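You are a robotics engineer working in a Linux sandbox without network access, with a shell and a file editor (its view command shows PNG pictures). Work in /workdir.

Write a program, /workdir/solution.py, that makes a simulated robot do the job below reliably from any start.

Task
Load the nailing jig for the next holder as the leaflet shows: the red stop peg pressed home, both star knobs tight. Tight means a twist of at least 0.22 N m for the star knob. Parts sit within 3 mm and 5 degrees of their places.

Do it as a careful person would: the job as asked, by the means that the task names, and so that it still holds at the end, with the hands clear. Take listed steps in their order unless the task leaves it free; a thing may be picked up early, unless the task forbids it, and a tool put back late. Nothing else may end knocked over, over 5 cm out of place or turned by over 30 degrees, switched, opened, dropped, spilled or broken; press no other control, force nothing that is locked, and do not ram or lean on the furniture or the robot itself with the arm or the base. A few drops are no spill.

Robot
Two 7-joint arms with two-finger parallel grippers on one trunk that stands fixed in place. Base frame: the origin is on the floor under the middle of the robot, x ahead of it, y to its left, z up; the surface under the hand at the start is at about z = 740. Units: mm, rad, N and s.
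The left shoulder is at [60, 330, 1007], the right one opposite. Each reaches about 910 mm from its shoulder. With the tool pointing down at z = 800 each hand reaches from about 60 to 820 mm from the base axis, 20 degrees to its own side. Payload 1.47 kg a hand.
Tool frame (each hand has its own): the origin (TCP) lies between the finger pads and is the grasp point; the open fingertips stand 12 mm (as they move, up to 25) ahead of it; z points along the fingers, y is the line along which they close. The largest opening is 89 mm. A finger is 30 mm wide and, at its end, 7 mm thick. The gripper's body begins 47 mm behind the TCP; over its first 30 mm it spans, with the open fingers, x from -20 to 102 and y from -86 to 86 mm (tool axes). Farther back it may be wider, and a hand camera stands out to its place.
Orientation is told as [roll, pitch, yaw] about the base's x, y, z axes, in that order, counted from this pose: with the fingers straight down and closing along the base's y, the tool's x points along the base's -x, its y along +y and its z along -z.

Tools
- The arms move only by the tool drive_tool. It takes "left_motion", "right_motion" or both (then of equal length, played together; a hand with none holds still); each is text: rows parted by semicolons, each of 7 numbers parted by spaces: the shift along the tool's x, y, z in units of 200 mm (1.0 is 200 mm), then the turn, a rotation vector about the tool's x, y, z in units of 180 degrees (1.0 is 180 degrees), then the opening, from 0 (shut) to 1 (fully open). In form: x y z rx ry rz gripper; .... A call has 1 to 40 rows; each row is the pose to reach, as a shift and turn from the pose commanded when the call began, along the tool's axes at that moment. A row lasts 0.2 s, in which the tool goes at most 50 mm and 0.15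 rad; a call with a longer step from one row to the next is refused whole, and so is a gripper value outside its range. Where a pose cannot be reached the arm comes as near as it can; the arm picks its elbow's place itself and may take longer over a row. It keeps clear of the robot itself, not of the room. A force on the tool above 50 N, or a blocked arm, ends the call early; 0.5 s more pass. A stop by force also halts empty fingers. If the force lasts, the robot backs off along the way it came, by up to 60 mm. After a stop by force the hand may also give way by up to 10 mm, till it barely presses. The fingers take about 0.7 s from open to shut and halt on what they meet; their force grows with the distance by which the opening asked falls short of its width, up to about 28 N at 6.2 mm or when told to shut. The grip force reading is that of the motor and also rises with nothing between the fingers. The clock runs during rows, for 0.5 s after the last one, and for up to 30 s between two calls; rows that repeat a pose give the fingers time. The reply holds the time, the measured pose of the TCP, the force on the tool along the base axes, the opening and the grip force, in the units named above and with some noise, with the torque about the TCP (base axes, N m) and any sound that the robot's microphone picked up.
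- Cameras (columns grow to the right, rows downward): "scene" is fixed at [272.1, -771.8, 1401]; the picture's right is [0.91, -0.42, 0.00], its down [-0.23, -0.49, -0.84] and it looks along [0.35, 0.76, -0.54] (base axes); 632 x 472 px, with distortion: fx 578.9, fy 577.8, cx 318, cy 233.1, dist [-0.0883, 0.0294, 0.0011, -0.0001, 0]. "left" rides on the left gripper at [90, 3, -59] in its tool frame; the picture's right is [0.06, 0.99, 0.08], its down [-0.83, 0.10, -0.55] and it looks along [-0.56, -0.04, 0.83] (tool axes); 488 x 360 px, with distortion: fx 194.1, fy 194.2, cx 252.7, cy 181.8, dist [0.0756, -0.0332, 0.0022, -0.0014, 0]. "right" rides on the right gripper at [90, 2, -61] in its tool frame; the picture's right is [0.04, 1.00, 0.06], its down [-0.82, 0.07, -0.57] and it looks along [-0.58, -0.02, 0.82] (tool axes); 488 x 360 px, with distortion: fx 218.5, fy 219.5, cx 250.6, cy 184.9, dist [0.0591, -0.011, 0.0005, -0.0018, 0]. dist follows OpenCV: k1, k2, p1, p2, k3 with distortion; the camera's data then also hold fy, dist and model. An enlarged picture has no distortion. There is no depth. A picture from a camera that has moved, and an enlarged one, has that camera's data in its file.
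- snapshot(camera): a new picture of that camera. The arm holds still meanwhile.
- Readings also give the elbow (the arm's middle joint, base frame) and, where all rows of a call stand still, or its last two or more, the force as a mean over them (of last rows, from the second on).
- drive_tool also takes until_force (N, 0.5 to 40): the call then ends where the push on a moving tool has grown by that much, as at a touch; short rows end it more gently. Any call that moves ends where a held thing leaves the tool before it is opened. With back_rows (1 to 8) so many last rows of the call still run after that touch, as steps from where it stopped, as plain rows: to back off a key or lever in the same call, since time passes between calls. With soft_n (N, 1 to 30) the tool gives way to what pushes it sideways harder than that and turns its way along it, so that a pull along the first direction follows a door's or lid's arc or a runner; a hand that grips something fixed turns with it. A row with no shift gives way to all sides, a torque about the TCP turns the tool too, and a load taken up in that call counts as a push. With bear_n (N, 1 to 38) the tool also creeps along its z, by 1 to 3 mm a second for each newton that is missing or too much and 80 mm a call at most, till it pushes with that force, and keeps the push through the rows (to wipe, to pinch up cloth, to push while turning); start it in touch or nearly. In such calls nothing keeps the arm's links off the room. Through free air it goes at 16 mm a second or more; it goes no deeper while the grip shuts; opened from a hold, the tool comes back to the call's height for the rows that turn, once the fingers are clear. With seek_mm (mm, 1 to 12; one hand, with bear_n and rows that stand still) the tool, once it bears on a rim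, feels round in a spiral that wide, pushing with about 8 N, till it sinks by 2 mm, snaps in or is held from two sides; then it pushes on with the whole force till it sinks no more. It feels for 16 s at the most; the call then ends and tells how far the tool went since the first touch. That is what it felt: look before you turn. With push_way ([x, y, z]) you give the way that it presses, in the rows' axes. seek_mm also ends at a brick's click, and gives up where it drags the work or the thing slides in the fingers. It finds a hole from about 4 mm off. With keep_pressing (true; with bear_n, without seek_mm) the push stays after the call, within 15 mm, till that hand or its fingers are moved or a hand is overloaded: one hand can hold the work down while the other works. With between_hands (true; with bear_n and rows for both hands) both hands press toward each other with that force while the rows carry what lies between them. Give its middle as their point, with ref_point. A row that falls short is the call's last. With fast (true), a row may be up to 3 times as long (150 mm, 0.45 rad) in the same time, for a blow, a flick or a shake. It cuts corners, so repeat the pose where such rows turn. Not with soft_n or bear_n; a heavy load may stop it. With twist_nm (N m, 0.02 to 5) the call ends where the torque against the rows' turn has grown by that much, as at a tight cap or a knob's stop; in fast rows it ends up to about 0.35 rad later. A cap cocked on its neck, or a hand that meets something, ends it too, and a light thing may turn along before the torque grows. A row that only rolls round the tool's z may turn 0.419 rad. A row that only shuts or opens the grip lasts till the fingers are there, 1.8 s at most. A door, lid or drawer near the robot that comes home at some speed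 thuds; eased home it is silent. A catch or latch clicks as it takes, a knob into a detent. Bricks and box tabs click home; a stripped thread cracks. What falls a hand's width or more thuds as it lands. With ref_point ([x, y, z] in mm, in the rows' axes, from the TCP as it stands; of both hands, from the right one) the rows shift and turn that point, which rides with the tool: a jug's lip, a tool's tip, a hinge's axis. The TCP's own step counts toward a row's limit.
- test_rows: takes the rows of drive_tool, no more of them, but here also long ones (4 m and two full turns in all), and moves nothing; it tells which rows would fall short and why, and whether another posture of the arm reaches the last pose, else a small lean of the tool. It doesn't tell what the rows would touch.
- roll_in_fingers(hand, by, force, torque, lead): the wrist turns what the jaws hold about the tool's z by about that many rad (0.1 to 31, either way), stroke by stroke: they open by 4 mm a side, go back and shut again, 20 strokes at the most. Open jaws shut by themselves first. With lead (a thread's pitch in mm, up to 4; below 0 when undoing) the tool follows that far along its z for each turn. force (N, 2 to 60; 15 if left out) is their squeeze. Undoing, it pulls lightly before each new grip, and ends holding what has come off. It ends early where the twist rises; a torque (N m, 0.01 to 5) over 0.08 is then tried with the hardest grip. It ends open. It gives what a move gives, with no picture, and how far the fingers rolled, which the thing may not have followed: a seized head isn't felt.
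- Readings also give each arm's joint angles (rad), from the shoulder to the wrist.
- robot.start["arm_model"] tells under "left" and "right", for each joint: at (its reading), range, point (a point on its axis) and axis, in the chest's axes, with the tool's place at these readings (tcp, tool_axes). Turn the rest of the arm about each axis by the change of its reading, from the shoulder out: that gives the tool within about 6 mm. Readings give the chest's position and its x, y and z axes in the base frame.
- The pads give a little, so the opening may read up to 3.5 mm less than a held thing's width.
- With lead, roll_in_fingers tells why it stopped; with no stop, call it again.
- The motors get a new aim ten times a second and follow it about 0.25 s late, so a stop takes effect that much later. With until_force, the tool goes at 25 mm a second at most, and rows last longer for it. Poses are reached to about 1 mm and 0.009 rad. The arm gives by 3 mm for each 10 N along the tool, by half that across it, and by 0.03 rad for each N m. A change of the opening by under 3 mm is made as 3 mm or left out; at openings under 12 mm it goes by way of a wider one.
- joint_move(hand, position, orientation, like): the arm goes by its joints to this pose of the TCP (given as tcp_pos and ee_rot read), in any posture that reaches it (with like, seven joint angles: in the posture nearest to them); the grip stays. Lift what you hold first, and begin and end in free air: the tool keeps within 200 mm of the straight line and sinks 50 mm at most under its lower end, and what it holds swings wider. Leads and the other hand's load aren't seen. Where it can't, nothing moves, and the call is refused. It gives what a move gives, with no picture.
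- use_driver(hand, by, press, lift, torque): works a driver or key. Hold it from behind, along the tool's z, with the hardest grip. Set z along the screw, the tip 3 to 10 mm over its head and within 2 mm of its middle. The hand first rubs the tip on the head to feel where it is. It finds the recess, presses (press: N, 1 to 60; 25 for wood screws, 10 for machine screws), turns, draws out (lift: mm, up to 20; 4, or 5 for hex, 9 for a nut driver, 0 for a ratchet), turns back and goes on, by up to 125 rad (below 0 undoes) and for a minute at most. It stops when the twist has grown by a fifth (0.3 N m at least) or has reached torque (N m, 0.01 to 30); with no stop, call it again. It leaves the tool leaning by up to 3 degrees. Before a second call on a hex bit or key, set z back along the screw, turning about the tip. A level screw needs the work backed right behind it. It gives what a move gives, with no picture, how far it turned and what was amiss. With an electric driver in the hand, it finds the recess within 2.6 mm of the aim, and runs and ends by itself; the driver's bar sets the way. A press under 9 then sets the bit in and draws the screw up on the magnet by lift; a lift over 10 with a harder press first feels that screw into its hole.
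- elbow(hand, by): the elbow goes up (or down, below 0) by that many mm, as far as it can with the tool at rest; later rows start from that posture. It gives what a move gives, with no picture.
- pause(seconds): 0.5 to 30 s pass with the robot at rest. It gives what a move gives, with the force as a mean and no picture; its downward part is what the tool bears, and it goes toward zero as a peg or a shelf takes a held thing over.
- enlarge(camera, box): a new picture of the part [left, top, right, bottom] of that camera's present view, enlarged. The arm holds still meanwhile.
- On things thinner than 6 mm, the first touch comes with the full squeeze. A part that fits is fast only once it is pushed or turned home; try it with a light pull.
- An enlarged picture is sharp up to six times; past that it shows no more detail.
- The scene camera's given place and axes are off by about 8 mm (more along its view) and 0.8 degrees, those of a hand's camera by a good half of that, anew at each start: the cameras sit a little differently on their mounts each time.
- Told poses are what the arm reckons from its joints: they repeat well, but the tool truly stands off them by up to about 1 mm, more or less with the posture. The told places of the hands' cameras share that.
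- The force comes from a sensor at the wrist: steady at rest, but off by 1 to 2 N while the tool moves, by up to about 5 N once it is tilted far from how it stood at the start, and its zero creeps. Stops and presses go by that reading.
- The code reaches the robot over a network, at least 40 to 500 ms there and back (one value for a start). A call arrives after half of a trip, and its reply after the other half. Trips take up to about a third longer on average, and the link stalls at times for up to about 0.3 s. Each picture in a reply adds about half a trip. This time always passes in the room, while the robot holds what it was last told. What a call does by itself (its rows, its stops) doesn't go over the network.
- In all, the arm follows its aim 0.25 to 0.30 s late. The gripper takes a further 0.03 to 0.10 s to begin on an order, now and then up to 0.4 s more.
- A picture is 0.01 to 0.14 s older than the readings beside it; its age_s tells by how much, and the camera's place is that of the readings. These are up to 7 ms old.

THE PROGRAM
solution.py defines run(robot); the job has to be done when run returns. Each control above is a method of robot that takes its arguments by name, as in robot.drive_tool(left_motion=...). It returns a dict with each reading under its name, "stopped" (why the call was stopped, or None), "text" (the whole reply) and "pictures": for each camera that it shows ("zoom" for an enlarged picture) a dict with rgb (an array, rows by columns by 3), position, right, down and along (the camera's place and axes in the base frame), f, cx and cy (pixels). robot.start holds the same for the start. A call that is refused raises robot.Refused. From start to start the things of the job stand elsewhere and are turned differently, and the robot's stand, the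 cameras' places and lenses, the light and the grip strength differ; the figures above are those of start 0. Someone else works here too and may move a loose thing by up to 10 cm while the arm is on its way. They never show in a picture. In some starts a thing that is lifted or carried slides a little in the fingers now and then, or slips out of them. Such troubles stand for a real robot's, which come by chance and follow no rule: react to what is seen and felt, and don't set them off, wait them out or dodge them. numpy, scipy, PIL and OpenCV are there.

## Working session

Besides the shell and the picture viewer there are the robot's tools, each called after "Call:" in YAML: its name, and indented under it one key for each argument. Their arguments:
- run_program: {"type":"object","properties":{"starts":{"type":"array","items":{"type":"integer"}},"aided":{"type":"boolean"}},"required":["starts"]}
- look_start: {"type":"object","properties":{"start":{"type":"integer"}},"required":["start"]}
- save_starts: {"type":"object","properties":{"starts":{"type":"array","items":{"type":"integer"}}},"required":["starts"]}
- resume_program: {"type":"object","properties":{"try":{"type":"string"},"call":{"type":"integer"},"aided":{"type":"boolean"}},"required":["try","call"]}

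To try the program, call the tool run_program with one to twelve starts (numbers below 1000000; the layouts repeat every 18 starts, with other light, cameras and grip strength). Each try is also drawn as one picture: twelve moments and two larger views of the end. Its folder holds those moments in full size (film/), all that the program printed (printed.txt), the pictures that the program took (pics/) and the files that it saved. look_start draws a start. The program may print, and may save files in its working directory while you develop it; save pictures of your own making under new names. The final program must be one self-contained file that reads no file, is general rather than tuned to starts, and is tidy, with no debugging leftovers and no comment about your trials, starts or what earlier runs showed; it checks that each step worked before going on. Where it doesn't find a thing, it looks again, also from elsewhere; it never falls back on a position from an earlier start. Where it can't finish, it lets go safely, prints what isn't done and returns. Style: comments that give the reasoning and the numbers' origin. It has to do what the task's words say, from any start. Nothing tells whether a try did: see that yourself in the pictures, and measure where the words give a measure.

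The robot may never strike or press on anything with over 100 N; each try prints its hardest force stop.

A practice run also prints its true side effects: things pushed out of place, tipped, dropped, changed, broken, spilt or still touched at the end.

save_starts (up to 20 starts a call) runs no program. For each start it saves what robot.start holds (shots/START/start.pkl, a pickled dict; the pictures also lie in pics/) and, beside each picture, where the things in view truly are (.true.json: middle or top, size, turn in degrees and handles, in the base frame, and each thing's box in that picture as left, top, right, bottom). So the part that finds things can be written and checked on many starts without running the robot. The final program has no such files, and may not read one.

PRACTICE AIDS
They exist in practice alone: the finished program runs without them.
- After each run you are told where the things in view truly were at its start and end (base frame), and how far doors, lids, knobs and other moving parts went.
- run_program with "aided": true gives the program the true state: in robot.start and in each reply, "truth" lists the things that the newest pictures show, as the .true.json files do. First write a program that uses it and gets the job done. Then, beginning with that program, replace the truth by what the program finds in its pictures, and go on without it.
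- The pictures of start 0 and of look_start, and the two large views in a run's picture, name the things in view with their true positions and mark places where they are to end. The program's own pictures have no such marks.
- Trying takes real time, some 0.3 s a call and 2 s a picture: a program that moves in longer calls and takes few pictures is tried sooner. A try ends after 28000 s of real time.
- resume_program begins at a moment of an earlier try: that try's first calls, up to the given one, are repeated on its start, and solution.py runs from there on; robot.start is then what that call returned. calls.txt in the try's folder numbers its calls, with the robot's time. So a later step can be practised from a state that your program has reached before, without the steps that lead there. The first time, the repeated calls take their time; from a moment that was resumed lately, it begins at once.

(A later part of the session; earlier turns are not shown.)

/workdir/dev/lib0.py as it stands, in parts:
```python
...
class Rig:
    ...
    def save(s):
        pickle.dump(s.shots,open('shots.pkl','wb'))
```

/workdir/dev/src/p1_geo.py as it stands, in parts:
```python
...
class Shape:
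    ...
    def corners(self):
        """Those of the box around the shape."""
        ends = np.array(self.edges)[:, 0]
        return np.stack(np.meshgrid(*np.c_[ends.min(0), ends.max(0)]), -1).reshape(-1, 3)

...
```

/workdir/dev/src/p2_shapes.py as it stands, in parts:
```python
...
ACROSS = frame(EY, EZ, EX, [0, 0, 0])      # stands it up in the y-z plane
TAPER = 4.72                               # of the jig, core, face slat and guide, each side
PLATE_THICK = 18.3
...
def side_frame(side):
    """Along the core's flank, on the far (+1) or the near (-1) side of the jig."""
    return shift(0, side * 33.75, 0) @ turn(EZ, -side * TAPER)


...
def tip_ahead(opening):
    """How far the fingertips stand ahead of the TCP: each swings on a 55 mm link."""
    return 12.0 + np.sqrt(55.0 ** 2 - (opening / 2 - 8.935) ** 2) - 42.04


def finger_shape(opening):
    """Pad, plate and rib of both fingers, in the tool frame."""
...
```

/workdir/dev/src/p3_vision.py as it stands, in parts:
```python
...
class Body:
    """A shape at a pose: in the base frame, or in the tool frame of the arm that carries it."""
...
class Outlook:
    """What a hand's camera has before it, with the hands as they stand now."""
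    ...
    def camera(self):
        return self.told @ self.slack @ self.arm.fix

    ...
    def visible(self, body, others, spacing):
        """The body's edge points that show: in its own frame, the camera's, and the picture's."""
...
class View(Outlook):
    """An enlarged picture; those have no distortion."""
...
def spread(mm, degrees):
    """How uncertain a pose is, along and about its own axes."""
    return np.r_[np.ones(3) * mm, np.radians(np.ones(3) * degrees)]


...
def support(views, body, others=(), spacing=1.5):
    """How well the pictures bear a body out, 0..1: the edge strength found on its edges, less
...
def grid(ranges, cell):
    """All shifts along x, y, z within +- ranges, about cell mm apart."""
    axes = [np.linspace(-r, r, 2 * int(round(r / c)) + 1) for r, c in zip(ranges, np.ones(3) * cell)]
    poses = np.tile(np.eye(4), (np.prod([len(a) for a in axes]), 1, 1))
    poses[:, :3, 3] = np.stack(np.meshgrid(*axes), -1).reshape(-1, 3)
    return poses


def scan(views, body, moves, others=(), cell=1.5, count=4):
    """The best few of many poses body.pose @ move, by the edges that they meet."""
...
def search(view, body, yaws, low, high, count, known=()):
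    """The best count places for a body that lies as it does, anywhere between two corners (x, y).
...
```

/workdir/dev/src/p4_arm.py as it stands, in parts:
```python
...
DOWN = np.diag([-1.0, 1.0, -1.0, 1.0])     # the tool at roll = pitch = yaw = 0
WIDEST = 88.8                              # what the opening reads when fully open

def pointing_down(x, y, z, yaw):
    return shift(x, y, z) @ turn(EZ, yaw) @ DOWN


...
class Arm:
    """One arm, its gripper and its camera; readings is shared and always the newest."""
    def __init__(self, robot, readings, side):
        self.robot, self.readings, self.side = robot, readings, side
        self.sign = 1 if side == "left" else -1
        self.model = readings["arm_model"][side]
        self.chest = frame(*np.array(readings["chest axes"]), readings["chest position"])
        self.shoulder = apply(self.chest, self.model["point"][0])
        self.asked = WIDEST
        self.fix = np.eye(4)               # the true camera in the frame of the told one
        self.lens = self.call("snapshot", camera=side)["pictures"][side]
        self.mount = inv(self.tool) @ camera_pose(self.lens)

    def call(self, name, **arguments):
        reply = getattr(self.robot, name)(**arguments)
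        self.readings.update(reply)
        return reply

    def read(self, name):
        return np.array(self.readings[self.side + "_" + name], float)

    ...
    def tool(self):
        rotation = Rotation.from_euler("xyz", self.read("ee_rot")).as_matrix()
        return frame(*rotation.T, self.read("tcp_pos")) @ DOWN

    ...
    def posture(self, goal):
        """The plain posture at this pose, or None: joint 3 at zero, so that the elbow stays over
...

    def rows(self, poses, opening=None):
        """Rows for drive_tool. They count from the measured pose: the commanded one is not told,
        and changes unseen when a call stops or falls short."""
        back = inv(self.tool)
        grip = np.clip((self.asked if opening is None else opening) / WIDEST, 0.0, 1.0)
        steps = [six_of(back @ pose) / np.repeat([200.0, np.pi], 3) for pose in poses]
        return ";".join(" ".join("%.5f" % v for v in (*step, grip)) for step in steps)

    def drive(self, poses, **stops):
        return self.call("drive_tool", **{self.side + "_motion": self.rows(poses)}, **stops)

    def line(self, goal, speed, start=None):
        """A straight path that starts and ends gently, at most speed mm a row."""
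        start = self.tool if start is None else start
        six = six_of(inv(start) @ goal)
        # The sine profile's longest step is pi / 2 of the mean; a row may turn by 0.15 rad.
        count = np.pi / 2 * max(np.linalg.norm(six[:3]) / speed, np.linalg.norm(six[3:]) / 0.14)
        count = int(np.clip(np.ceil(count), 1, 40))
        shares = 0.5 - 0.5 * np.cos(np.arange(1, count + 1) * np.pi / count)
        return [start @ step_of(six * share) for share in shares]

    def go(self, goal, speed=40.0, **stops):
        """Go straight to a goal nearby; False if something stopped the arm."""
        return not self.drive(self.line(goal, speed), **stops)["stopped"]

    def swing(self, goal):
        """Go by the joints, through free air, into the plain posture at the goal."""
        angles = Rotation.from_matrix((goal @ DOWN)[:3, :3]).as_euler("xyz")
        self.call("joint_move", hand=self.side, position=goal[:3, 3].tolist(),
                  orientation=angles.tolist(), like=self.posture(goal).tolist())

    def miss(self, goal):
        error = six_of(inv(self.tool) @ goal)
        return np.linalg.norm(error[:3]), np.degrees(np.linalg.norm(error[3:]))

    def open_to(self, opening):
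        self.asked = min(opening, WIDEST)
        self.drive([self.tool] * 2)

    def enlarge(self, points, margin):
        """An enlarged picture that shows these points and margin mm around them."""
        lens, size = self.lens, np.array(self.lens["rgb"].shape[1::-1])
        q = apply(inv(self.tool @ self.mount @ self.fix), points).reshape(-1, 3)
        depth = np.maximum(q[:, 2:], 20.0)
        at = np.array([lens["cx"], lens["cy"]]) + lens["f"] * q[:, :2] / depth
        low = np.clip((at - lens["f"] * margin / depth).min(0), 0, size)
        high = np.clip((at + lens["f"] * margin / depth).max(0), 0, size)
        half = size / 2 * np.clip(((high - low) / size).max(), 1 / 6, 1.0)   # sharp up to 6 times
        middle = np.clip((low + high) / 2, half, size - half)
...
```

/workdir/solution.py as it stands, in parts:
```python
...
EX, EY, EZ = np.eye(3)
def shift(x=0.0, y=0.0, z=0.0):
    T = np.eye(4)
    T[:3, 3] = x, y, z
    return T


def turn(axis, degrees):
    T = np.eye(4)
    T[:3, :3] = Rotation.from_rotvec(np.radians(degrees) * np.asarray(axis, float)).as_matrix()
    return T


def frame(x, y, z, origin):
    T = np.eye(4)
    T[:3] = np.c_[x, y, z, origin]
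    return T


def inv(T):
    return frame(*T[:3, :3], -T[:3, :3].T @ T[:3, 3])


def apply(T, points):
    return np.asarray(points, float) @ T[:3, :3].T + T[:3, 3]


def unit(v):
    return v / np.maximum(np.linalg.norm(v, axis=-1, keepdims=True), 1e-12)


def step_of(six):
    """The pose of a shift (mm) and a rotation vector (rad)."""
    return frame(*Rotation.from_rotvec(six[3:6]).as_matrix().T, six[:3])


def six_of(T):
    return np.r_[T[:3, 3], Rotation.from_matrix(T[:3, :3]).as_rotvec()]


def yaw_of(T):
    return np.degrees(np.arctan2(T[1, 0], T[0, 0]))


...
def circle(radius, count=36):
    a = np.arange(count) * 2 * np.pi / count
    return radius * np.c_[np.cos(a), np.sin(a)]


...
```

```bash
cd /workdir/dev; python - <<'E'
s=open('src/p4_arm.py').read()
i=s.index('    def rows(self')
s=s[:i]+'''    def drive(self, poses, **stops):
        """The rows count from the measured pose: the commanded one is not told, and changes unseen
        when a call stops. So each call also makes up for what the last one missed."""
        back, grip = inv(self.tool), np.clip(self.asked / WIDEST, 0.0, 1.0)
        steps = [six_of(back @ pose) / np.repeat([200.0, np.pi], 3) for pose in poses]
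        rows = ";".join(" ".join("%.5f" % v for v in (*step, grip)) for step in steps)
        return self.call("drive_tool", **{self.side + "_motion": rows}, **stops)

    def go(self, goal, speed=30.0, **stops):
        """Go straight, at most speed mm a row, gently at both ends; False if the arm was stopped."""
        start = self.tool
        six = six_of(inv(start) @ goal)
        # The sine profile's longest step is pi / 2 of the mean; a row may turn by 0.15 rad.
        count = np.pi / 2 * max(np.linalg.norm(six[:3]) / speed, np.linalg.norm(six[3:]) / 0.12)
        count = int(np.clip(np.ceil(count), 1, 40))
        shares = 0.5 - 0.5 * np.cos(np.arange(1, count + 1) * np.pi / count)
        return not self.drive([start @ step_of(six * share) for share in shares], **stops)["stopped"]

    def feel(self, goal, force, speed=1.5):
        """Creep straight on; True at a touch. The arm stops 0.25 s late, which at 1.5 mm a row
        is 2 mm or 6 N more."""
        start = self.tool
        six = six_of(inv(start) @ goal)
        count = int(np.clip(np.ceil(np.linalg.norm(six[:3]) / speed), 1, 40))
        path = [start @ step_of(six * k / count) for k in range(1, count + 1)]
        return bool(self.drive(path, until_force=force)["stopped"])

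    def settle(self, goal):
        """Poses are reached to about 1 mm; a few more tries bring that down to a third."""
        for _ in range(4):
            error = six_of(inv(self.tool) @ goal)
            if np.linalg.norm(error[:2]) < 0.45 and abs(error[2]) < 1 and np.abs(error[3:]).max() < 0.006:
                return
            self.go(goal, 10.0)

    def swing(self, goal):
        """Go by the joints, through free air, into the plain posture at the goal."""
        joints = self.posture(goal)
        if joints is None:
            raise Trouble("a pose is out of the %s arm's reach" % self.side)
        angles = Rotation.from_matrix((goal @ DOWN)[:3, :3]).as_euler("xyz")
        reply = self.call("joint_move", hand=self.side, position=goal[:3, 3].tolist(),
                          orientation=angles.tolist(), like=joints.tolist())
        if reply["stopped"]:
            raise Trouble("the %s arm was stopped: %s" % (self.side, reply["stopped"]))

    def open_to(self, opening):
        self.asked = min(opening, WIDEST)
        self.drive([self.tool] * 2)

    def boxes(self, points, margin, count):
        """Up to count boxes of the picture that show these points and margin mm around them."""
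        lens, size = self.lens, np.array(self.lens["rgb"].shape[1::-1])
        q = apply(inv(self.tool @ self.mount @ self.fix), points).reshape(-1, 3)
        depth = np.maximum(q[:, 2:], 20.0)
        at, rim = np.array([lens["cx"], lens["cy"]]) + lens["f"] * q[:, :2] / depth, lens["f"] * margin / depth
        low, high = np.clip(at - rim, 0, size), np.clip(at + rim, 0, size)

        def share(group):
            return (high[group].max(0) - low[group].min(0)) / size
        groups = [np.arange(len(at))]
        # Halve the largest box again and again; a picture is sharp up to six times.
        while len(groups) < count and share(groups[-1]).max() > 0.2:
            group = groups.pop()
            along = at[group, share(group).argmax()]
            first = along <= (along.min() + along.max()) / 2
            groups = sorted(groups + [g for g in (group[first], group[~first]) if len(g)],
                            key=lambda g: share(g).max())
            if first.all():
                break
        for group in groups:
            half = size / 2 * np.clip(share(group).max(), 1 / 6, 1.0)
            middle = np.clip((low[group].min(0) + high[group].max(0)) / 2, half, size - half)
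            yield [int(round(v)) for v in (*(middle - half), *(middle + half))]
'''
s=s.replace('''def pointing_down(''','''class Trouble(Exception):
    """A step did not work out; the job then looks at how things are and tries again."""


def pointing_down(''')
s=s.replace('''        self.fix = np.eye(4)  ''','''        self.load = None                   # the body in the fingers
        self.fix = np.eye(4)  ''')
open('src/p4_arm.py','w').write(s)
E
cat > src/p5_job.py <<'E'


# --------------------------------------------------------------------------
# The job
# --------------------------------------------------------------------------
def scaled(pose, scale):
    return frame(*pose[:3, :3].T, pose[:3, 3] * scale)


def raised(pose, height):
    return shift(0, 0, height) @ pose


def tips_at(place, width, lean=0.0):
    """The tool that grips at this place from above, its wrist leaning away from its camera."""
    return place @ DOWN @ turn(EY, lean) @ shift(0, 0, -tip_ahead(width))


def side_seat(side):
    return side_frame(side) @ shift(-0.4, side * 4.2, 45.42) @ turn(EY, -SIDE_TAPER) @ UPRIGHT


FACE_LEVEL = SIDE_TOP + SLAT_THICK
SEATS = {
    "core": np.eye(4),
    "far side slat": side_seat(1),
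    "near side slat": side_seat(-1),
    "face slat": shift(0, 0, FACE_LEVEL - SLAT_THICK / 2),
    "peg": shift(*PEG_HOLE, 0),
    "guide": shift(0, 0, FACE_LEVEL),
    "left knob": shift(-STUD_X, 0, FACE_LEVEL + GUIDE_THICK),
    "right knob": shift(STUD_X, 0, FACE_LEVEL + GUIDE_THICK),
}


class Job:
    def __init__(self, robot):
        readings = dict(robot.start)
        self.arms = self.left, self.right = [Arm(robot, readings, side) for side in ("left", "right")]
        self.jig = None
        self.seated = {}                   # name: shape, and pose in the jig's frame

    # ---- seeing ----
    @property
    def scale(self):
        return self.jig.scale

    @property
    def table(self):
        return self.jig.pose[2, 3] - PLATE_THICK * self.scale

    def body(self, kind, pose):
        return Body(SHAPES[kind], pose, self.scale)

    def seat(self, name):
        return self.jig.pose @ scaled(SEATS[name], self.scale)

    def fixtures(self):
        """The jig and what is in it."""
        return [self.jig] + [Body(shape, self.jig.pose @ pose, self.scale) for shape, pose in self.seated.values()]

    def pictures(self, arm, points=None, margin=5.0, count=1):
        boxes = [[0, 0, *arm.lens["rgb"].shape[1::-1]]] if points is None else arm.boxes(points, margin, count)
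        return [View(arm, self.arms, arm.call("enlarge", camera=arm.side, box=box)["pictures"]["zoom"])
                for box in boxes]

    def look(self, arm, bodies, margin=6.0, count=2):
        """Enlarged pictures of all that shows of these bodies."""
        outlook = Outlook(arm, self.arms)
        points = np.concatenate([outlook.visible(body, bodies, 3.0)[1] for body in bodies])
        if len(points) < 5:
            raise Trouble("the camera has no view of the work")
        return self.pictures(arm, apply(outlook.camera, points), margin, count)

    def calibrate(self, arm):
        """Find the jig, and with it and the fingers the camera's true place on the hand."""
        own = [self.pictures(arm, apply(arm.tool, [0, s * 47, 5]), 22)[0] for s in (-1, 1)]
        fingers = own[1].fingers = own[0].fingers
        moves = arm.mount @ grid((15, 15, 24), (1, 1, 3)) @ inv(arm.mount)
        choose(own, fingers, scan(own, fingers, moves, cell=1.2), spread(3, 0.5))
        arm.fix = inv(arm.mount) @ inv(fingers.pose) @ arm.mount
        fingers.pose = np.eye(4)
        views = self.pictures(arm) + own
        found = [(score, Body(SHAPES["jig"], pose, scale)) for scale in (0.93, 0.97, 1.01)
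                 for score, pose in search(views[0], Body(SHAPES["jig"], shift(0, 0, 758), scale),
                                           np.arange(-110, -69, 2.0), (560, -160), (760, 120), 1)]
        jig = max(found, key=lambda result: result[0])[1]
        free = {jig: spread(10, [0.2, 0.2, 2])}
        fit(views, free, reaches=(6, 4, 3, 2), calibrate=True, spacing=2.5)
        self.park(self.other(arm))
        for yaw in (0, 135, 270):
            arm.swing(pointing_down(590, 10 * arm.sign, 970, yaw * arm.sign))
            views = self.look(arm, [jig], 10, 1) + views
            fit(views, free, reaches=(6, 4, 2.5, 1.5, 0.8), calibrate=True, spacing=2.5)
        score = support(views[:3], jig)
        if score < 0.5:
            raise Trouble("the jig is not to be seen")
        self.jig = jig

    def survey(self, arm):
        self.travel(arm, pointing_down(500, 200 * arm.sign, 1060, 0))

    def find(self, arm, kind, rest, yaws, low, high, count=1):
        self.survey(arm)
        wide = self.pictures(arm)
        body = self.body(kind, shift(0, 0, self.table) @ scaled(rest, self.scale))
        ranked = []
        for score, pose in search(wide[0], body, yaws, low, high, 12, self.fixtures()):
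            one = self.body(kind, pose)
            score += choose(wide, one, [pose], spread([3, 3, 1], [0.3, 0.3, 3]), self.fixtures(), (4, 2.5, 1.5))
            ranked.append((score, one))
        found = []
        for _, one in sorted(ranked, key=lambda result: -result[0])[:count + 3]:
            if any(np.linalg.norm((one.pose - other.pose)[:2, 3]) < 25 for other in found):
                continue
            if self.sight(arm, one, count=1) > 0.45:
                found.append(one)
                if len(found) == count:
                    break
        if not found:
            raise Trouble("no %s is to be seen" % kind)
        return found

    def sight(self, arm, body, others=(), count=2):
        views = self.look(arm, [body], 8, count)
        return choose(views, body, [body.pose], spread(2, 2), [*self.fixtures(), *others], (3, 2, 1.2, 0.8))

    # ---- moving ----
    def other(self, arm):
        return self.arms[arm is self.left]

    def park(self, arm):
        goal = pointing_down(420, 260 * arm.sign, 1060, 60 * arm.sign)
        if np.linalg.norm((arm.tool - goal)[:3, 3]) > 10:
            self.travel(arm, goal)

    def aloft(self, arm, pose):
        """The pose raised until the fingers and their load pass over all things, and drawn in
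        toward the shoulder if it is out of reach there."""
        points = finger_shape(arm.opening).corners()
        if arm.load:
            points = np.r_[points, apply(arm.load.pose, arm.load.shape.corners() * self.scale)]
        clear = (self.table if self.jig else 760.0) + 135.0
        pose = raised(pose, max(0.0, clear - apply(pose, points)[:, 2].min()))
        inward = unit((arm.shoulder - pose[:3, 3]) * (1, 1, 0))
        for distance in range(0, 100, 5):
            if arm.posture(shift(*inward * distance) @ pose) is not None:
                return shift(*inward * distance) @ pose
        raise Trouble("a pose is out of the %s arm's reach" % arm.side)

    def travel(self, arm, goal):
        """Up, and over to above the goal."""
        up, over = self.aloft(arm, arm.tool), self.aloft(arm, goal)
        if up[2, 3] > arm.tool[2, 3] + 2:
            arm.go(up)
        if np.abs(arm.tool - over)[:3, 3].max() > 2 or np.abs(arm.tool - over)[:3, :3].max() > 0.02:
            arm.swing(over)

    def first_in_reach(self, arm, grips, poses):
        for grip in grips:
            if all(arm.posture(raised(pose @ grip, h)) is not None for pose in poses for h in (-3, 45)):
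                return grip
        raise Trouble("a part is out of the %s arm's reach" % arm.side)

    def pick(self, arm, body, grip, width, opening, others=()):
        arm.open_to(opening)
        self.travel(arm, body.pose @ grip)
        if self.sight(arm, body, others) < 0.4:
            raise Trouble("the part is no longer where it was")
        arm.go(raised(body.pose @ grip, 35), until_force=5)
        if self.sight(arm, body, others) < 0.4:
            raise Trouble("the part is no longer where it was")
        arm.settle(raised(body.pose @ grip, 35))
        if arm.feel(body.pose @ grip, 5, 2.5):
            raise Trouble("the fingers met something")
        self.grasp(arm, body, width)

    def grasp(self, arm, body, width):
        arm.open_to(0)
        if not width - 5 < arm.opening < width + 3:
            raise Trouble("the fingers missed the part")
        pose = inv(arm.tool) @ body.pose
        arm.load = Body(body.shape, pose, self.scale, arm)

    def measure(self, arm, jig=True):
        """How the load sits in the fingers, and where the jig is from here."""
        load, fixtures = arm.load, self.fixtures()
        views = self.look(arm, [load] + [self.jig] * jig, 6, 3 if jig else 2)
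        score = choose(views, load, [load.pose], spread(2, 2), fixtures, (3, 2, 1.2, 0.8))
        if jig:
            fit(views, {load: spread(1, 1), self.jig: spread(1.5, [0.2, 0.2, 0.4])}, fixtures, (2, 1.2, 0.8))
        if score < 0.35:
            raise Trouble("the part is not in the fingers as it was")

    def lower(self, arm, name, hover, force):
        """Bring the load over its seat and down until it touches; gives the height left."""
        def goal():
            return self.seat(name) @ inv(arm.load.pose)
        self.travel(arm, goal())
        self.measure(arm)
        arm.go(raised(goal(), hover), 10, until_force=force)
        self.measure(arm)
        arm.settle(raised(goal(), hover))
        arm.feel(raised(goal(), -3), force)
        return (arm.tool - goal())[2, 3]

    def release(self, arm, opening):
        body = Body(arm.load.shape, arm.tool @ arm.load.pose, self.scale)
        arm.open_to(opening)
        arm.load = None
        arm.go(raised(arm.tool, 40), 10)
        return body

    def check(self, arm, name, body):
        fixtures = self.fixtures()
        views = self.look(arm, [body, self.jig], 6, 3)
        score = choose(views, body, [body.pose], spread(2, 2), fixtures, (3, 2, 1.2, 0.8))
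        fit(views, {body: spread(1, 1), self.jig: spread(1.5, [0.2, 0.2, 0.4])}, fixtures, (2, 1.2, 0.8))
        error = six_of(inv(self.seat(name)) @ body.pose)
        print(name, "support %.2f" % score, "off", error[:3].round(2), np.degrees(error[3:]).round(2))
        self.seated[name] = body.shape, inv(self.jig.pose) @ body.pose

    # ---- the leaflet's steps ----
    def start(self):
        for arm in self.arms[::-1]:
            self.survey(arm)
        self.calibrate(self.left)
        self.park(self.left)
        self.survey(self.right)
        self.calibrate(self.right)

    def load_core(self):
        arm, s = self.right, self.scale
        self.park(self.left)
        core, = self.find(arm, "core", np.eye(4), np.arange(-180, 180, 4.0), (380, -430), (800, -60))
        width = CORE_HANDLE * s
        grips = [tips_at(shift(0, 0, CORE_BODY * s + 3 + 0.25 * lean), width, lean) for lean in range(0, 31, 5)]
        grip = self.first_in_reach(arm, grips, [core.pose, self.seat("core")])
        self.pick(arm, core, grip, width, width + 24)
        print("left", self.lower(arm, "core", 42, 10))
        self.check(arm, "core", self.release(arm, width + 16))

    def find_slats(self):
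        arm, s = self.left, self.scale
        self.park(self.right)
        rack, = self.find(arm, "rack", np.eye(4), np.arange(-180, 0, 4.0), (450, 80), (800, 430))
        self.travel(arm, rack.pose @ pointing_down(-20, 0, 240, 0))
        slats = []
        views = self.pictures(arm, apply(rack.pose, [(x, y, z) for x in (-90, 90) for y in (-60, 60) for z in (0, 90)]), 5, 2)
        for slot in (-1, 0, 1):
            results = []
            for kind, half, taper in (("side", SIDE_HALF, SIDE_TAPER), ("face", FACE_HALF, TAPER)):
                for flip in (0, 180):
                    pose = shift(0, slot * SLOT_PITCH, SLOT_FLOOR + half) @ turn(EZ, flip) @ turn(EY, taper) @ UPRIGHT
                    slat = self.body(kind, rack.pose @ scaled(pose, s))
                    results.append((choose(views, slat, [slat.pose], spread(2, 2), [rack], (3, 2, 1.2, 0.8)), kind, slat))
            print(slot, [(round(r[0], 2), r[1]) for r in results])
            best = max(results, key=lambda result: result[0])
            if best[0] > 0.35:
                slats.append(best[1:])
        return rack, slats

    def load_side(self, name):
        arm, s = self.left, self.scale
        rack, slats = self.find_slats()
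        slat = [body for kind, body in slats if kind == "side"][0]
        width = SLAT_THICK * s
        edge = inv(UPRIGHT) @ turn(EY, SIDE_TAPER) @ shift(0, 0, SIDE_HALF * s - 13) @ turn(EZ, 180)
        grips = [tips_at(edge @ shift(0.4 * lean, 0, 0), width, lean) for lean in range(0, 36, 5)]
        grip = self.first_in_reach(arm, grips, [slat.pose, self.seat(name)])
        self.pick(arm, slat, grip, width, 19, [rack] + [body for _, body in slats])
        print("left", self.lower(arm, name, 38, 5))
        self.check(arm, name, self.release(arm, 17))

    def load_face(self):
        giver, arm, s = self.left, self.right, self.scale
        rack, slats = self.find_slats()
        slat = [body for kind, body in slats if kind == "face"][0]
        edge = inv(UPRIGHT) @ turn(EY, TAPER) @ shift(-48 * s, 0, FACE_HALF * s - 24)
        self.pick(giver, slat, tips_at(edge, SLAT_THICK * s), SLAT_THICK * s, 25, [rack])
        giver.go(raised(giver.tool, 1020 - giver.tool[2, 3]))
        giver.swing(shift(560, 60, 960) @ turn(EX, -90) @ pointing_down(0, 0, 0, 180))
        self.measure(giver, False)
        slat = self.body("face", giver.tool @ giver.load.pose)
        if slat.pose[2, 2] < 0:
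            slat.pose = slat.pose @ turn(EX, 180)
        rear = np.clip((2 * FACE_HALF * s - 82.5) / 0.165, -3, 8)
        width = 2 * FACE_HALF * s - 0.165 * rear
        place = shift(rear + 14.6, 0, -SLAT_THICK * s / 2 - 2) @ turn(EZ, 180)
        grip = self.first_in_reach(arm, [tips_at(place, width, -lean) for lean in (0, 5, 10, 15)], [self.seat("face slat")])
        arm.open_to(WIDEST)
        arm.swing(raised(slat.pose @ grip, 70))
        arm.go(raised(slat.pose @ grip, 20))
        print("sight", self.sight(arm, slat))
        arm.settle(raised(slat.pose @ grip, 20))
        if arm.feel(slat.pose @ grip, 4):
            raise Trouble("the fingers met something")
        self.grasp(arm, slat, width)
        giver.open_to(30)
        giver.load = None
        giver.go(giver.tool @ shift(0, 0, -90))
        self.park(giver)
        print("left", self.lower(arm, "face slat", 20, 5))
        self.check(arm, "face slat", self.release(arm, WIDEST))

    def load_peg(self):
        arm, s = self.left, self.scale
        self.park(self.right)
        peg, = self.find(arm, "peg", shift(0, 0, BLOCK_TOP), [0.0], (380, -100), (660, 300))
        peg.pose = shift(*peg.pose[:3, 3]) @ turn(EZ, yaw_of(self.jig.pose) + 30)
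        width = PEG_HEAD * s
        grip = tips_at(shift(0, 0, (PEG_TOP - 24) * s) @ turn(EZ, 90) @ shift(-2, 0, 0), width)
        self.pick(arm, peg, grip, width, width + 24)
        arm.go(raised(arm.tool, 25), 3)
        self.measure(arm, False)
        print("left", self.lower(arm, "peg", 30, 8))
        arm.drive([arm.tool] * 12, bear_n=36)
        print("left", (arm.tool @ arm.load.pose - self.seat("peg"))[2, 3])
        self.check(arm, "peg", self.release(arm, width + 10))

    def load_guide(self):
        arm, s = self.right, self.scale
        self.park(self.left)
        guide, = self.find(arm, "guide", np.eye(4), np.arange(-180, 180, 4.0), (380, -430), (830, -60))
        width = GUIDE_HANDLE * s
        grips = [tips_at(shift(0, 0, GUIDE_THICK * s + 4 + 0.25 * lean), width, lean) for lean in range(0, 31, 5)]
        grip = self.first_in_reach(arm, grips, [guide.pose, self.seat("guide")])
        self.pick(arm, guide, grip, width, width + 24)
        print("left", self.lower(arm, "guide", 19, 6))
        self.check(arm, "guide", self.release(arm, width + 16))

    def load_knob(self, name):
        arm, s = self.left if name == "left knob" else self.right, self.scale
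        self.park(self.other(arm))
        knobs = self.find(arm, "knob", np.eye(4), np.arange(0, 60, 6.0), (370, -300), (680, 160), 2 if arm is self.left else 1)
        knob = max(knobs, key=lambda body: body.pose[1, 3])
        wanted = 90 * arm.sign
        knob.pose = knob.pose @ turn(EZ, 60 * np.round((wanted - yaw_of(knob.pose)) / 60))
        width = 34.5 * s
        grip = tips_at(shift(0, 0, 4), width)
        self.pick(arm, knob, grip, width, width + 16)
        if arm is self.left:
            arm.load.pose = arm.load.pose @ turn(EZ, 180)
        print("left", self.lower(arm, name, 14, 4))
        knob = Body(arm.load.shape, arm.tool @ arm.load.pose, s)
        for _ in range(3):
            reply = arm.call("roll_in_fingers", hand=arm.side, by=25.0, torque=0.32, lead=1.25)
            print("left", (arm.tool @ arm.load.pose - self.seat(name))[2, 3])
            if "twist" in reply["text"]:
                break
        arm.asked = arm.opening
        self.check(arm, name, self.release(arm, width + 14))

    def steps(self):
        return [self.start, self.load_core, lambda: self.load_side("far side slat"), lambda: self.load_side("near side slat"),
                self.load_face, self.load_peg, self.load_guide, lambda: self.load_knob("left knob"), lambda: self.load_knob("right knob"),
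                lambda: self.park(self.right)]


def run(robot):
    for step in Job(robot).steps():
        step()
E
cat > dbg.py <<'E'


# ================= development only =================
import pickle, time, os, sys, traceback, json
from PIL import Image
np.set_printoptions(precision=2, suppress=True, linewidth=200)
DBG = dict(n=0, k=0, truth=None, last=None)
_call = Arm.call
def _dcall(self, name, **kw):
    DBG['n'] += 1
    r = _call(self, name, **kw)
    if r.get('truth'): DBG['truth'] = r['truth']
    if name not in ('enlarge', 'snapshot'):
        ex = [l for l in r['text'].split('\n') if not l.startswith(('left_', 'right_', 'chest', 'time', 'left joints', 'right joints', 'truth'))]
        f = sys._getframe(1); who = []
        while f and len(who) < 4:
            who.append(f.f_code.co_name); f = f.f_back
        T = self.tool
        print('   #%d t%.0f %s %s' % (DBG['n'], r['time'], self.side[0], '<'.join(who)), T[:3, 3].round(1), 'yaw %.1f' % yaw_of(T @ DOWN), 'F', self.read('ft_force'), 'M', self.read('moment'), 'op', self.opening, 'gf', float(self.read('gripper_force')),
              {k: v for k, v in kw.items() if not k.endswith('motion') and k not in ('hand', 'position', 'orientation', 'like')} or '', r['stopped'] or '', ' | '.join(ex))
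    return r
Arm.call = _dcall
def _kind(b):
    return next((k for k, s in SHAPES.items() if s is b.shape), 'fingers')
def _draw(views, bodies, others, tag):
    ims = []
    for v in views[:4]:
        im = np.ascontiguousarray((255 * (v.rgb / 255) ** .8).astype(np.uint8))
        for b in bodies:
            for p in v.visible(b, [*bodies, *others], 2.5)[2]:
                cv2.circle(im, (int(p[0] * 16), int(p[1] * 16)), 7, (0, 255, 255), -1, cv2.LINE_AA, 4)
        ims.append(im[::-1, ::-1])
    DBG['k'] += 1
    os.makedirs('ov', exist_ok=True)
    name = 'ov/%03d_%s.jpg' % (DBG['n'], tag)
    Image.fromarray(np.concatenate(ims, 1)).save(name, quality=88)
    return name
def _world(b):
    return (b.arm.tool @ b.pose) if b.arm else b.pose
_choose = choose
def choose(views, body, poses, uncertain, others=(), *a, **k):
    p0 = body.pose
    s = _choose(views, body, poses, uncertain, others, *a, **k)
    who = sys._getframe(1).f_code.co_name
    if who not in ('find', '<listcomp>') and not (who == 'find_slats' and s < .3):
        d = six_of(inv(p0) @ body.pose); W = _world(body)
        print('  see #%d %s %s %.2f' % (DBG['n'], who, _kind(body), s), 'at', W[:3, 3].round(1), 'yaw %.1f' % yaw_of(W), 'moved', d[:3], np.degrees(d[3:]), _draw(views, [body], others, '%s_%s_%d' % (who, _kind(body), DBG['k'])))
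        DBG.setdefault('log', []).append((DBG['n'], who, _kind(body), s))
    return s
_fit = fit
def fit(views, free, others=(), *a, **k):
    p0 = {b: b.pose for b in free}
    r = _fit(views, free, others, *a, **k)
    who = sys._getframe(1).f_code.co_name
    if who != 'choose':
        for b in free:
            d = six_of(inv(p0[b]) @ b.pose); W = _world(b)
            print('  fit #%d %s %s %.2f' % (DBG['n'], who, _kind(b), support(views[:3], b, [*free, *others])), 'at', W[:3, 3].round(1), 'yaw %.2f s %.4f' % (yaw_of(W), b.scale), 'moved', d[:3], np.degrees(d[3:]))
        _draw(views, list(free), others, '%s_fit' % who)
    return r

class _P(pickle.Pickler):
    def persistent_id(self, o):
        if isinstance(o, Shape):
            for k, s in SHAPES.items():
                if s is o: return 'S:' + k
        if o is DBG['robot']: return 'robot'
        if isinstance(o, type) and o.__name__ in ('Job', 'Arm', 'Body', 'Shape', 'Part'): return 'C:' + o.__name__
class _U(pickle.Unpickler):
    def persistent_load(self, p):
        return DBG['robot'] if p == 'robot' else SHAPES[p[2:]] if p[0] == 'S' else globals()[p[2:]]
def _state(o):
    return o
def run(robot):
    DBG['robot'] = robot
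    cfg = CFG
    first = 0
    if cfg.get('resume'):
        first, DBG['n'], job = _U(open(cfg['resume'], 'rb')).load()
        job.left.readings.update(robot.start)
    else:
        job = Job(robot)
    for k, step in list(enumerate(job.steps()))[first:cfg.get('until', 99)]:
        print('== step', k, 'call', DBG['n'], 'cpu %.0f' % time.process_time())
        try: _P(open('ck%d_%d.pkl' % (k, DBG['n']), 'wb')).dump((k, DBG['n'], job))
        except Exception as e: print('no checkpoint', e)
        try: step()
        except Exception:
            traceback.print_exc(file=sys.stdout); break
    print('== end call', DBG['n'], 'cpu %.0f' % time.process_time())
    try: _P(open('ck%d_%d.pkl' % (k + 1, DBG['n']), 'wb')).dump((k + 1, DBG['n'], job))
    except Exception as e: print('no checkpoint', e)
E
cat > mk.sh <<'E'
#!/bin/bash
# mk.sh [python dict for the dev wrapper | final]
cd /workdir/dev
if [ "$1" = final ]; then cat src/p*.py > ../solution.py
else (cat src/p*.py; echo; echo "CFG = dict($1)"; cat dbg.py) > ../solution.py; fi
python -m py_compile ../solution.py && wc -l ../solution.py
E
chmod +x mk.sh; ./mk.sh "until=3"
```

```text
1242 ../solution.py
```

Call:
run_program:
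  starts: [0]

```text
start 0: the program ran to its end; ended at 167 s after 93 calls; force stops 0; side effects: none; picture: runs/009_start0/film.png
truly, at the start (base frame, mm): side slat middle [616.0, 279.0, 772.0], turned -78.0 degrees; side slat middle [572.0, 270.0, 772.0], turned -78.0 degrees; tapered core middle [560.0, -251.0, 769.0], turned -83.0 degrees; face slat middle [661.0, 287.0, 790.0], turned -78.0 degrees; nail guide middle [689.0, -293.0, 754.0], turned -99.0 degrees; stop peg middle [476.0, 114.0, 797.0], turned 86.0 degrees; star knob middle [465.0, 6.0, 748.0], turned -91.0 degrees; star knob middle [467.0, -121.0, 748.0], turned -114.0 degrees; peg block middle [476.0, 114.0, 751.0], turned -60.0 degrees
truly, at the end (base frame, mm): side slat middle [616.0, 279.0, 772.0], turned -78.0 degrees; side slat middle [691.0, -5.0, 799.0], turned -96.0 degrees; tapered core middle [653.0, -4.0, 787.0], turned -91.0 degrees; face slat middle [661.0, 287.0, 790.0], turned -78.0 degrees; nail guide middle [689.0, -293.0, 754.0], turned -99.0 degrees; stop peg middle [476.0, 114.0, 797.0], turned 86.0 degrees; star knob middle [465.0, 6.0, 748.0], turned -91.0 degrees; star knob middle [467.0, -121.0, 748.0], turned -114.0 degrees; leaflet middle [900.0, -39.0, 880.0], turned -96.0 degrees; peg block middle [476.0, 114.0, 751.0], turned -60.0 degrees; slat stand middle [616.0, 278.0, 752.0], turned -78.0 degrees
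.7  0.   0.4] M [ 0.01 -0.1   0.  ] op 7.6 gf 27.7   
  see #80 measure side 0.57 at [681.2  -1.7 910.8] yaw -96.6 moved [-0.29  0.72  0.14] [ 0.33 -0.42  0.84] ov/080_measure_side_28.jpg
  fit #80 measure side 0.57 at [681.2  -1.8 910.9] yaw -96.61 s 1.0069 moved [ 0.05  0.09 -0.  ] [ 0.01 -0.    0.07]
  fit #80 measure jig 0.86 at [652.1  -5.  756.8] yaw -91.41 s 1.0069 moved [-0.46  0.48  0.63] [-0.09 -0.09  0.2 ]
   #81 t149 l drive<go<lower<load_side [690.4  -2.2 879.6] yaw 84.1 F [ 0.1 -0.3  0.5] M [0.04 0.01 0.01] op 7.6 gf 28.2 {'until_force': 5}  
  see #84 measure side 0.55 at [689.9  -5.6 840.6] yaw -96.1 moved [0.14 0.3  0.07] [-0.37 -0.09  0.17] ov/084_measure_side_30.jpg
  fit #84 measure side 0.55 at [689.8  -5.6 840.6] yaw -96.07 s 1.0069 moved [0.03 0.04 0.02] [-0.02  0.    0.03]
  fit #84 measure jig 0.86 at [652.2  -4.6 756.8] yaw -91.40 s 1.0069 moved [-0.48  0.02 -0.04] [-0.01 -0.1   0.02]
   #85 t152 l drive<go<settle<lower [691.7  -1.5 879.4] yaw 84.1 F [-0.2 -0.2  0. ] M [ 0.06  0.03 -0.02] op 7.6 gf 27.6   
   #86 t153 l drive<go<settle<lower [690.8  -1.8 880.3] yaw 84.0 F [-0.7 -0.4  0.4] M [ 0.07 -0.11  0.  ] op 7.6 gf 27.9   
   #87 t154 l drive<go<settle<lower [690.7  -2.  878.5] yaw 84.0 F [ 0.2 -0.5  0.1] M [ 0.06  0.02 -0.01] op 7.6 gf 27.4   
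   #88 t161 l drive<feel<lower<load_side [691.6  -2.8 844.8] yaw 84.0 F [-0.4 -1.2  1.6] M [-0.11  0.09 -0.05] op 7.6 gf 28.0 {'until_force': 5} stopped in row 27 (left hand): the force on the tool changed by as much as was asked; the commanded pose now lies on the row's line, as far along as the tool got stopped in row 27 (left hand): the force on the tool changed by as much as was asked; the commanded pose now lies on the row's line, as far along as the tool got
left 3.4506175548125384
   #89 t162 l drive<open_to<release<load_side [691.   -1.3 844.6] yaw 83.9 F [-0.2  0.2  0.6] M [-0.03 -0.03  0.  ] op 16.5 gf 0.1   
   #90 t165 l drive<go<release<load_side [691.1  -1.7 884.2] yaw 83.9 F [-0.1 -0.4  0.7] M [ 0.06 -0.03  0.01] op 16.5 gf 0.0   
  see #93 check side 0.78 at [690.7  -6.3 805.5] yaw -96.2 moved [-0.15 -0.38  0.21] [ 0.07 -0.01  0.81] ov/093_check_side_32.jpg
  fit #93 check side 0.77 at [690.7  -6.3 805.5] yaw -96.20 s 1.0069 moved [0.01 0.01 0.  ] [-0.01 -0.01  0.03]
  fit #93 check jig 0.80 at [652.2  -4.5 757. ] yaw -91.42 s 1.0069 moved [-0.04 -0.01  0.16] [ 0.02  0.   -0.02]
far side slat support 0.78 off [ 1.17  2.85 -0.3 ] [-0.23 -0.08  1.06]
== end call 93 cpu 7
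```

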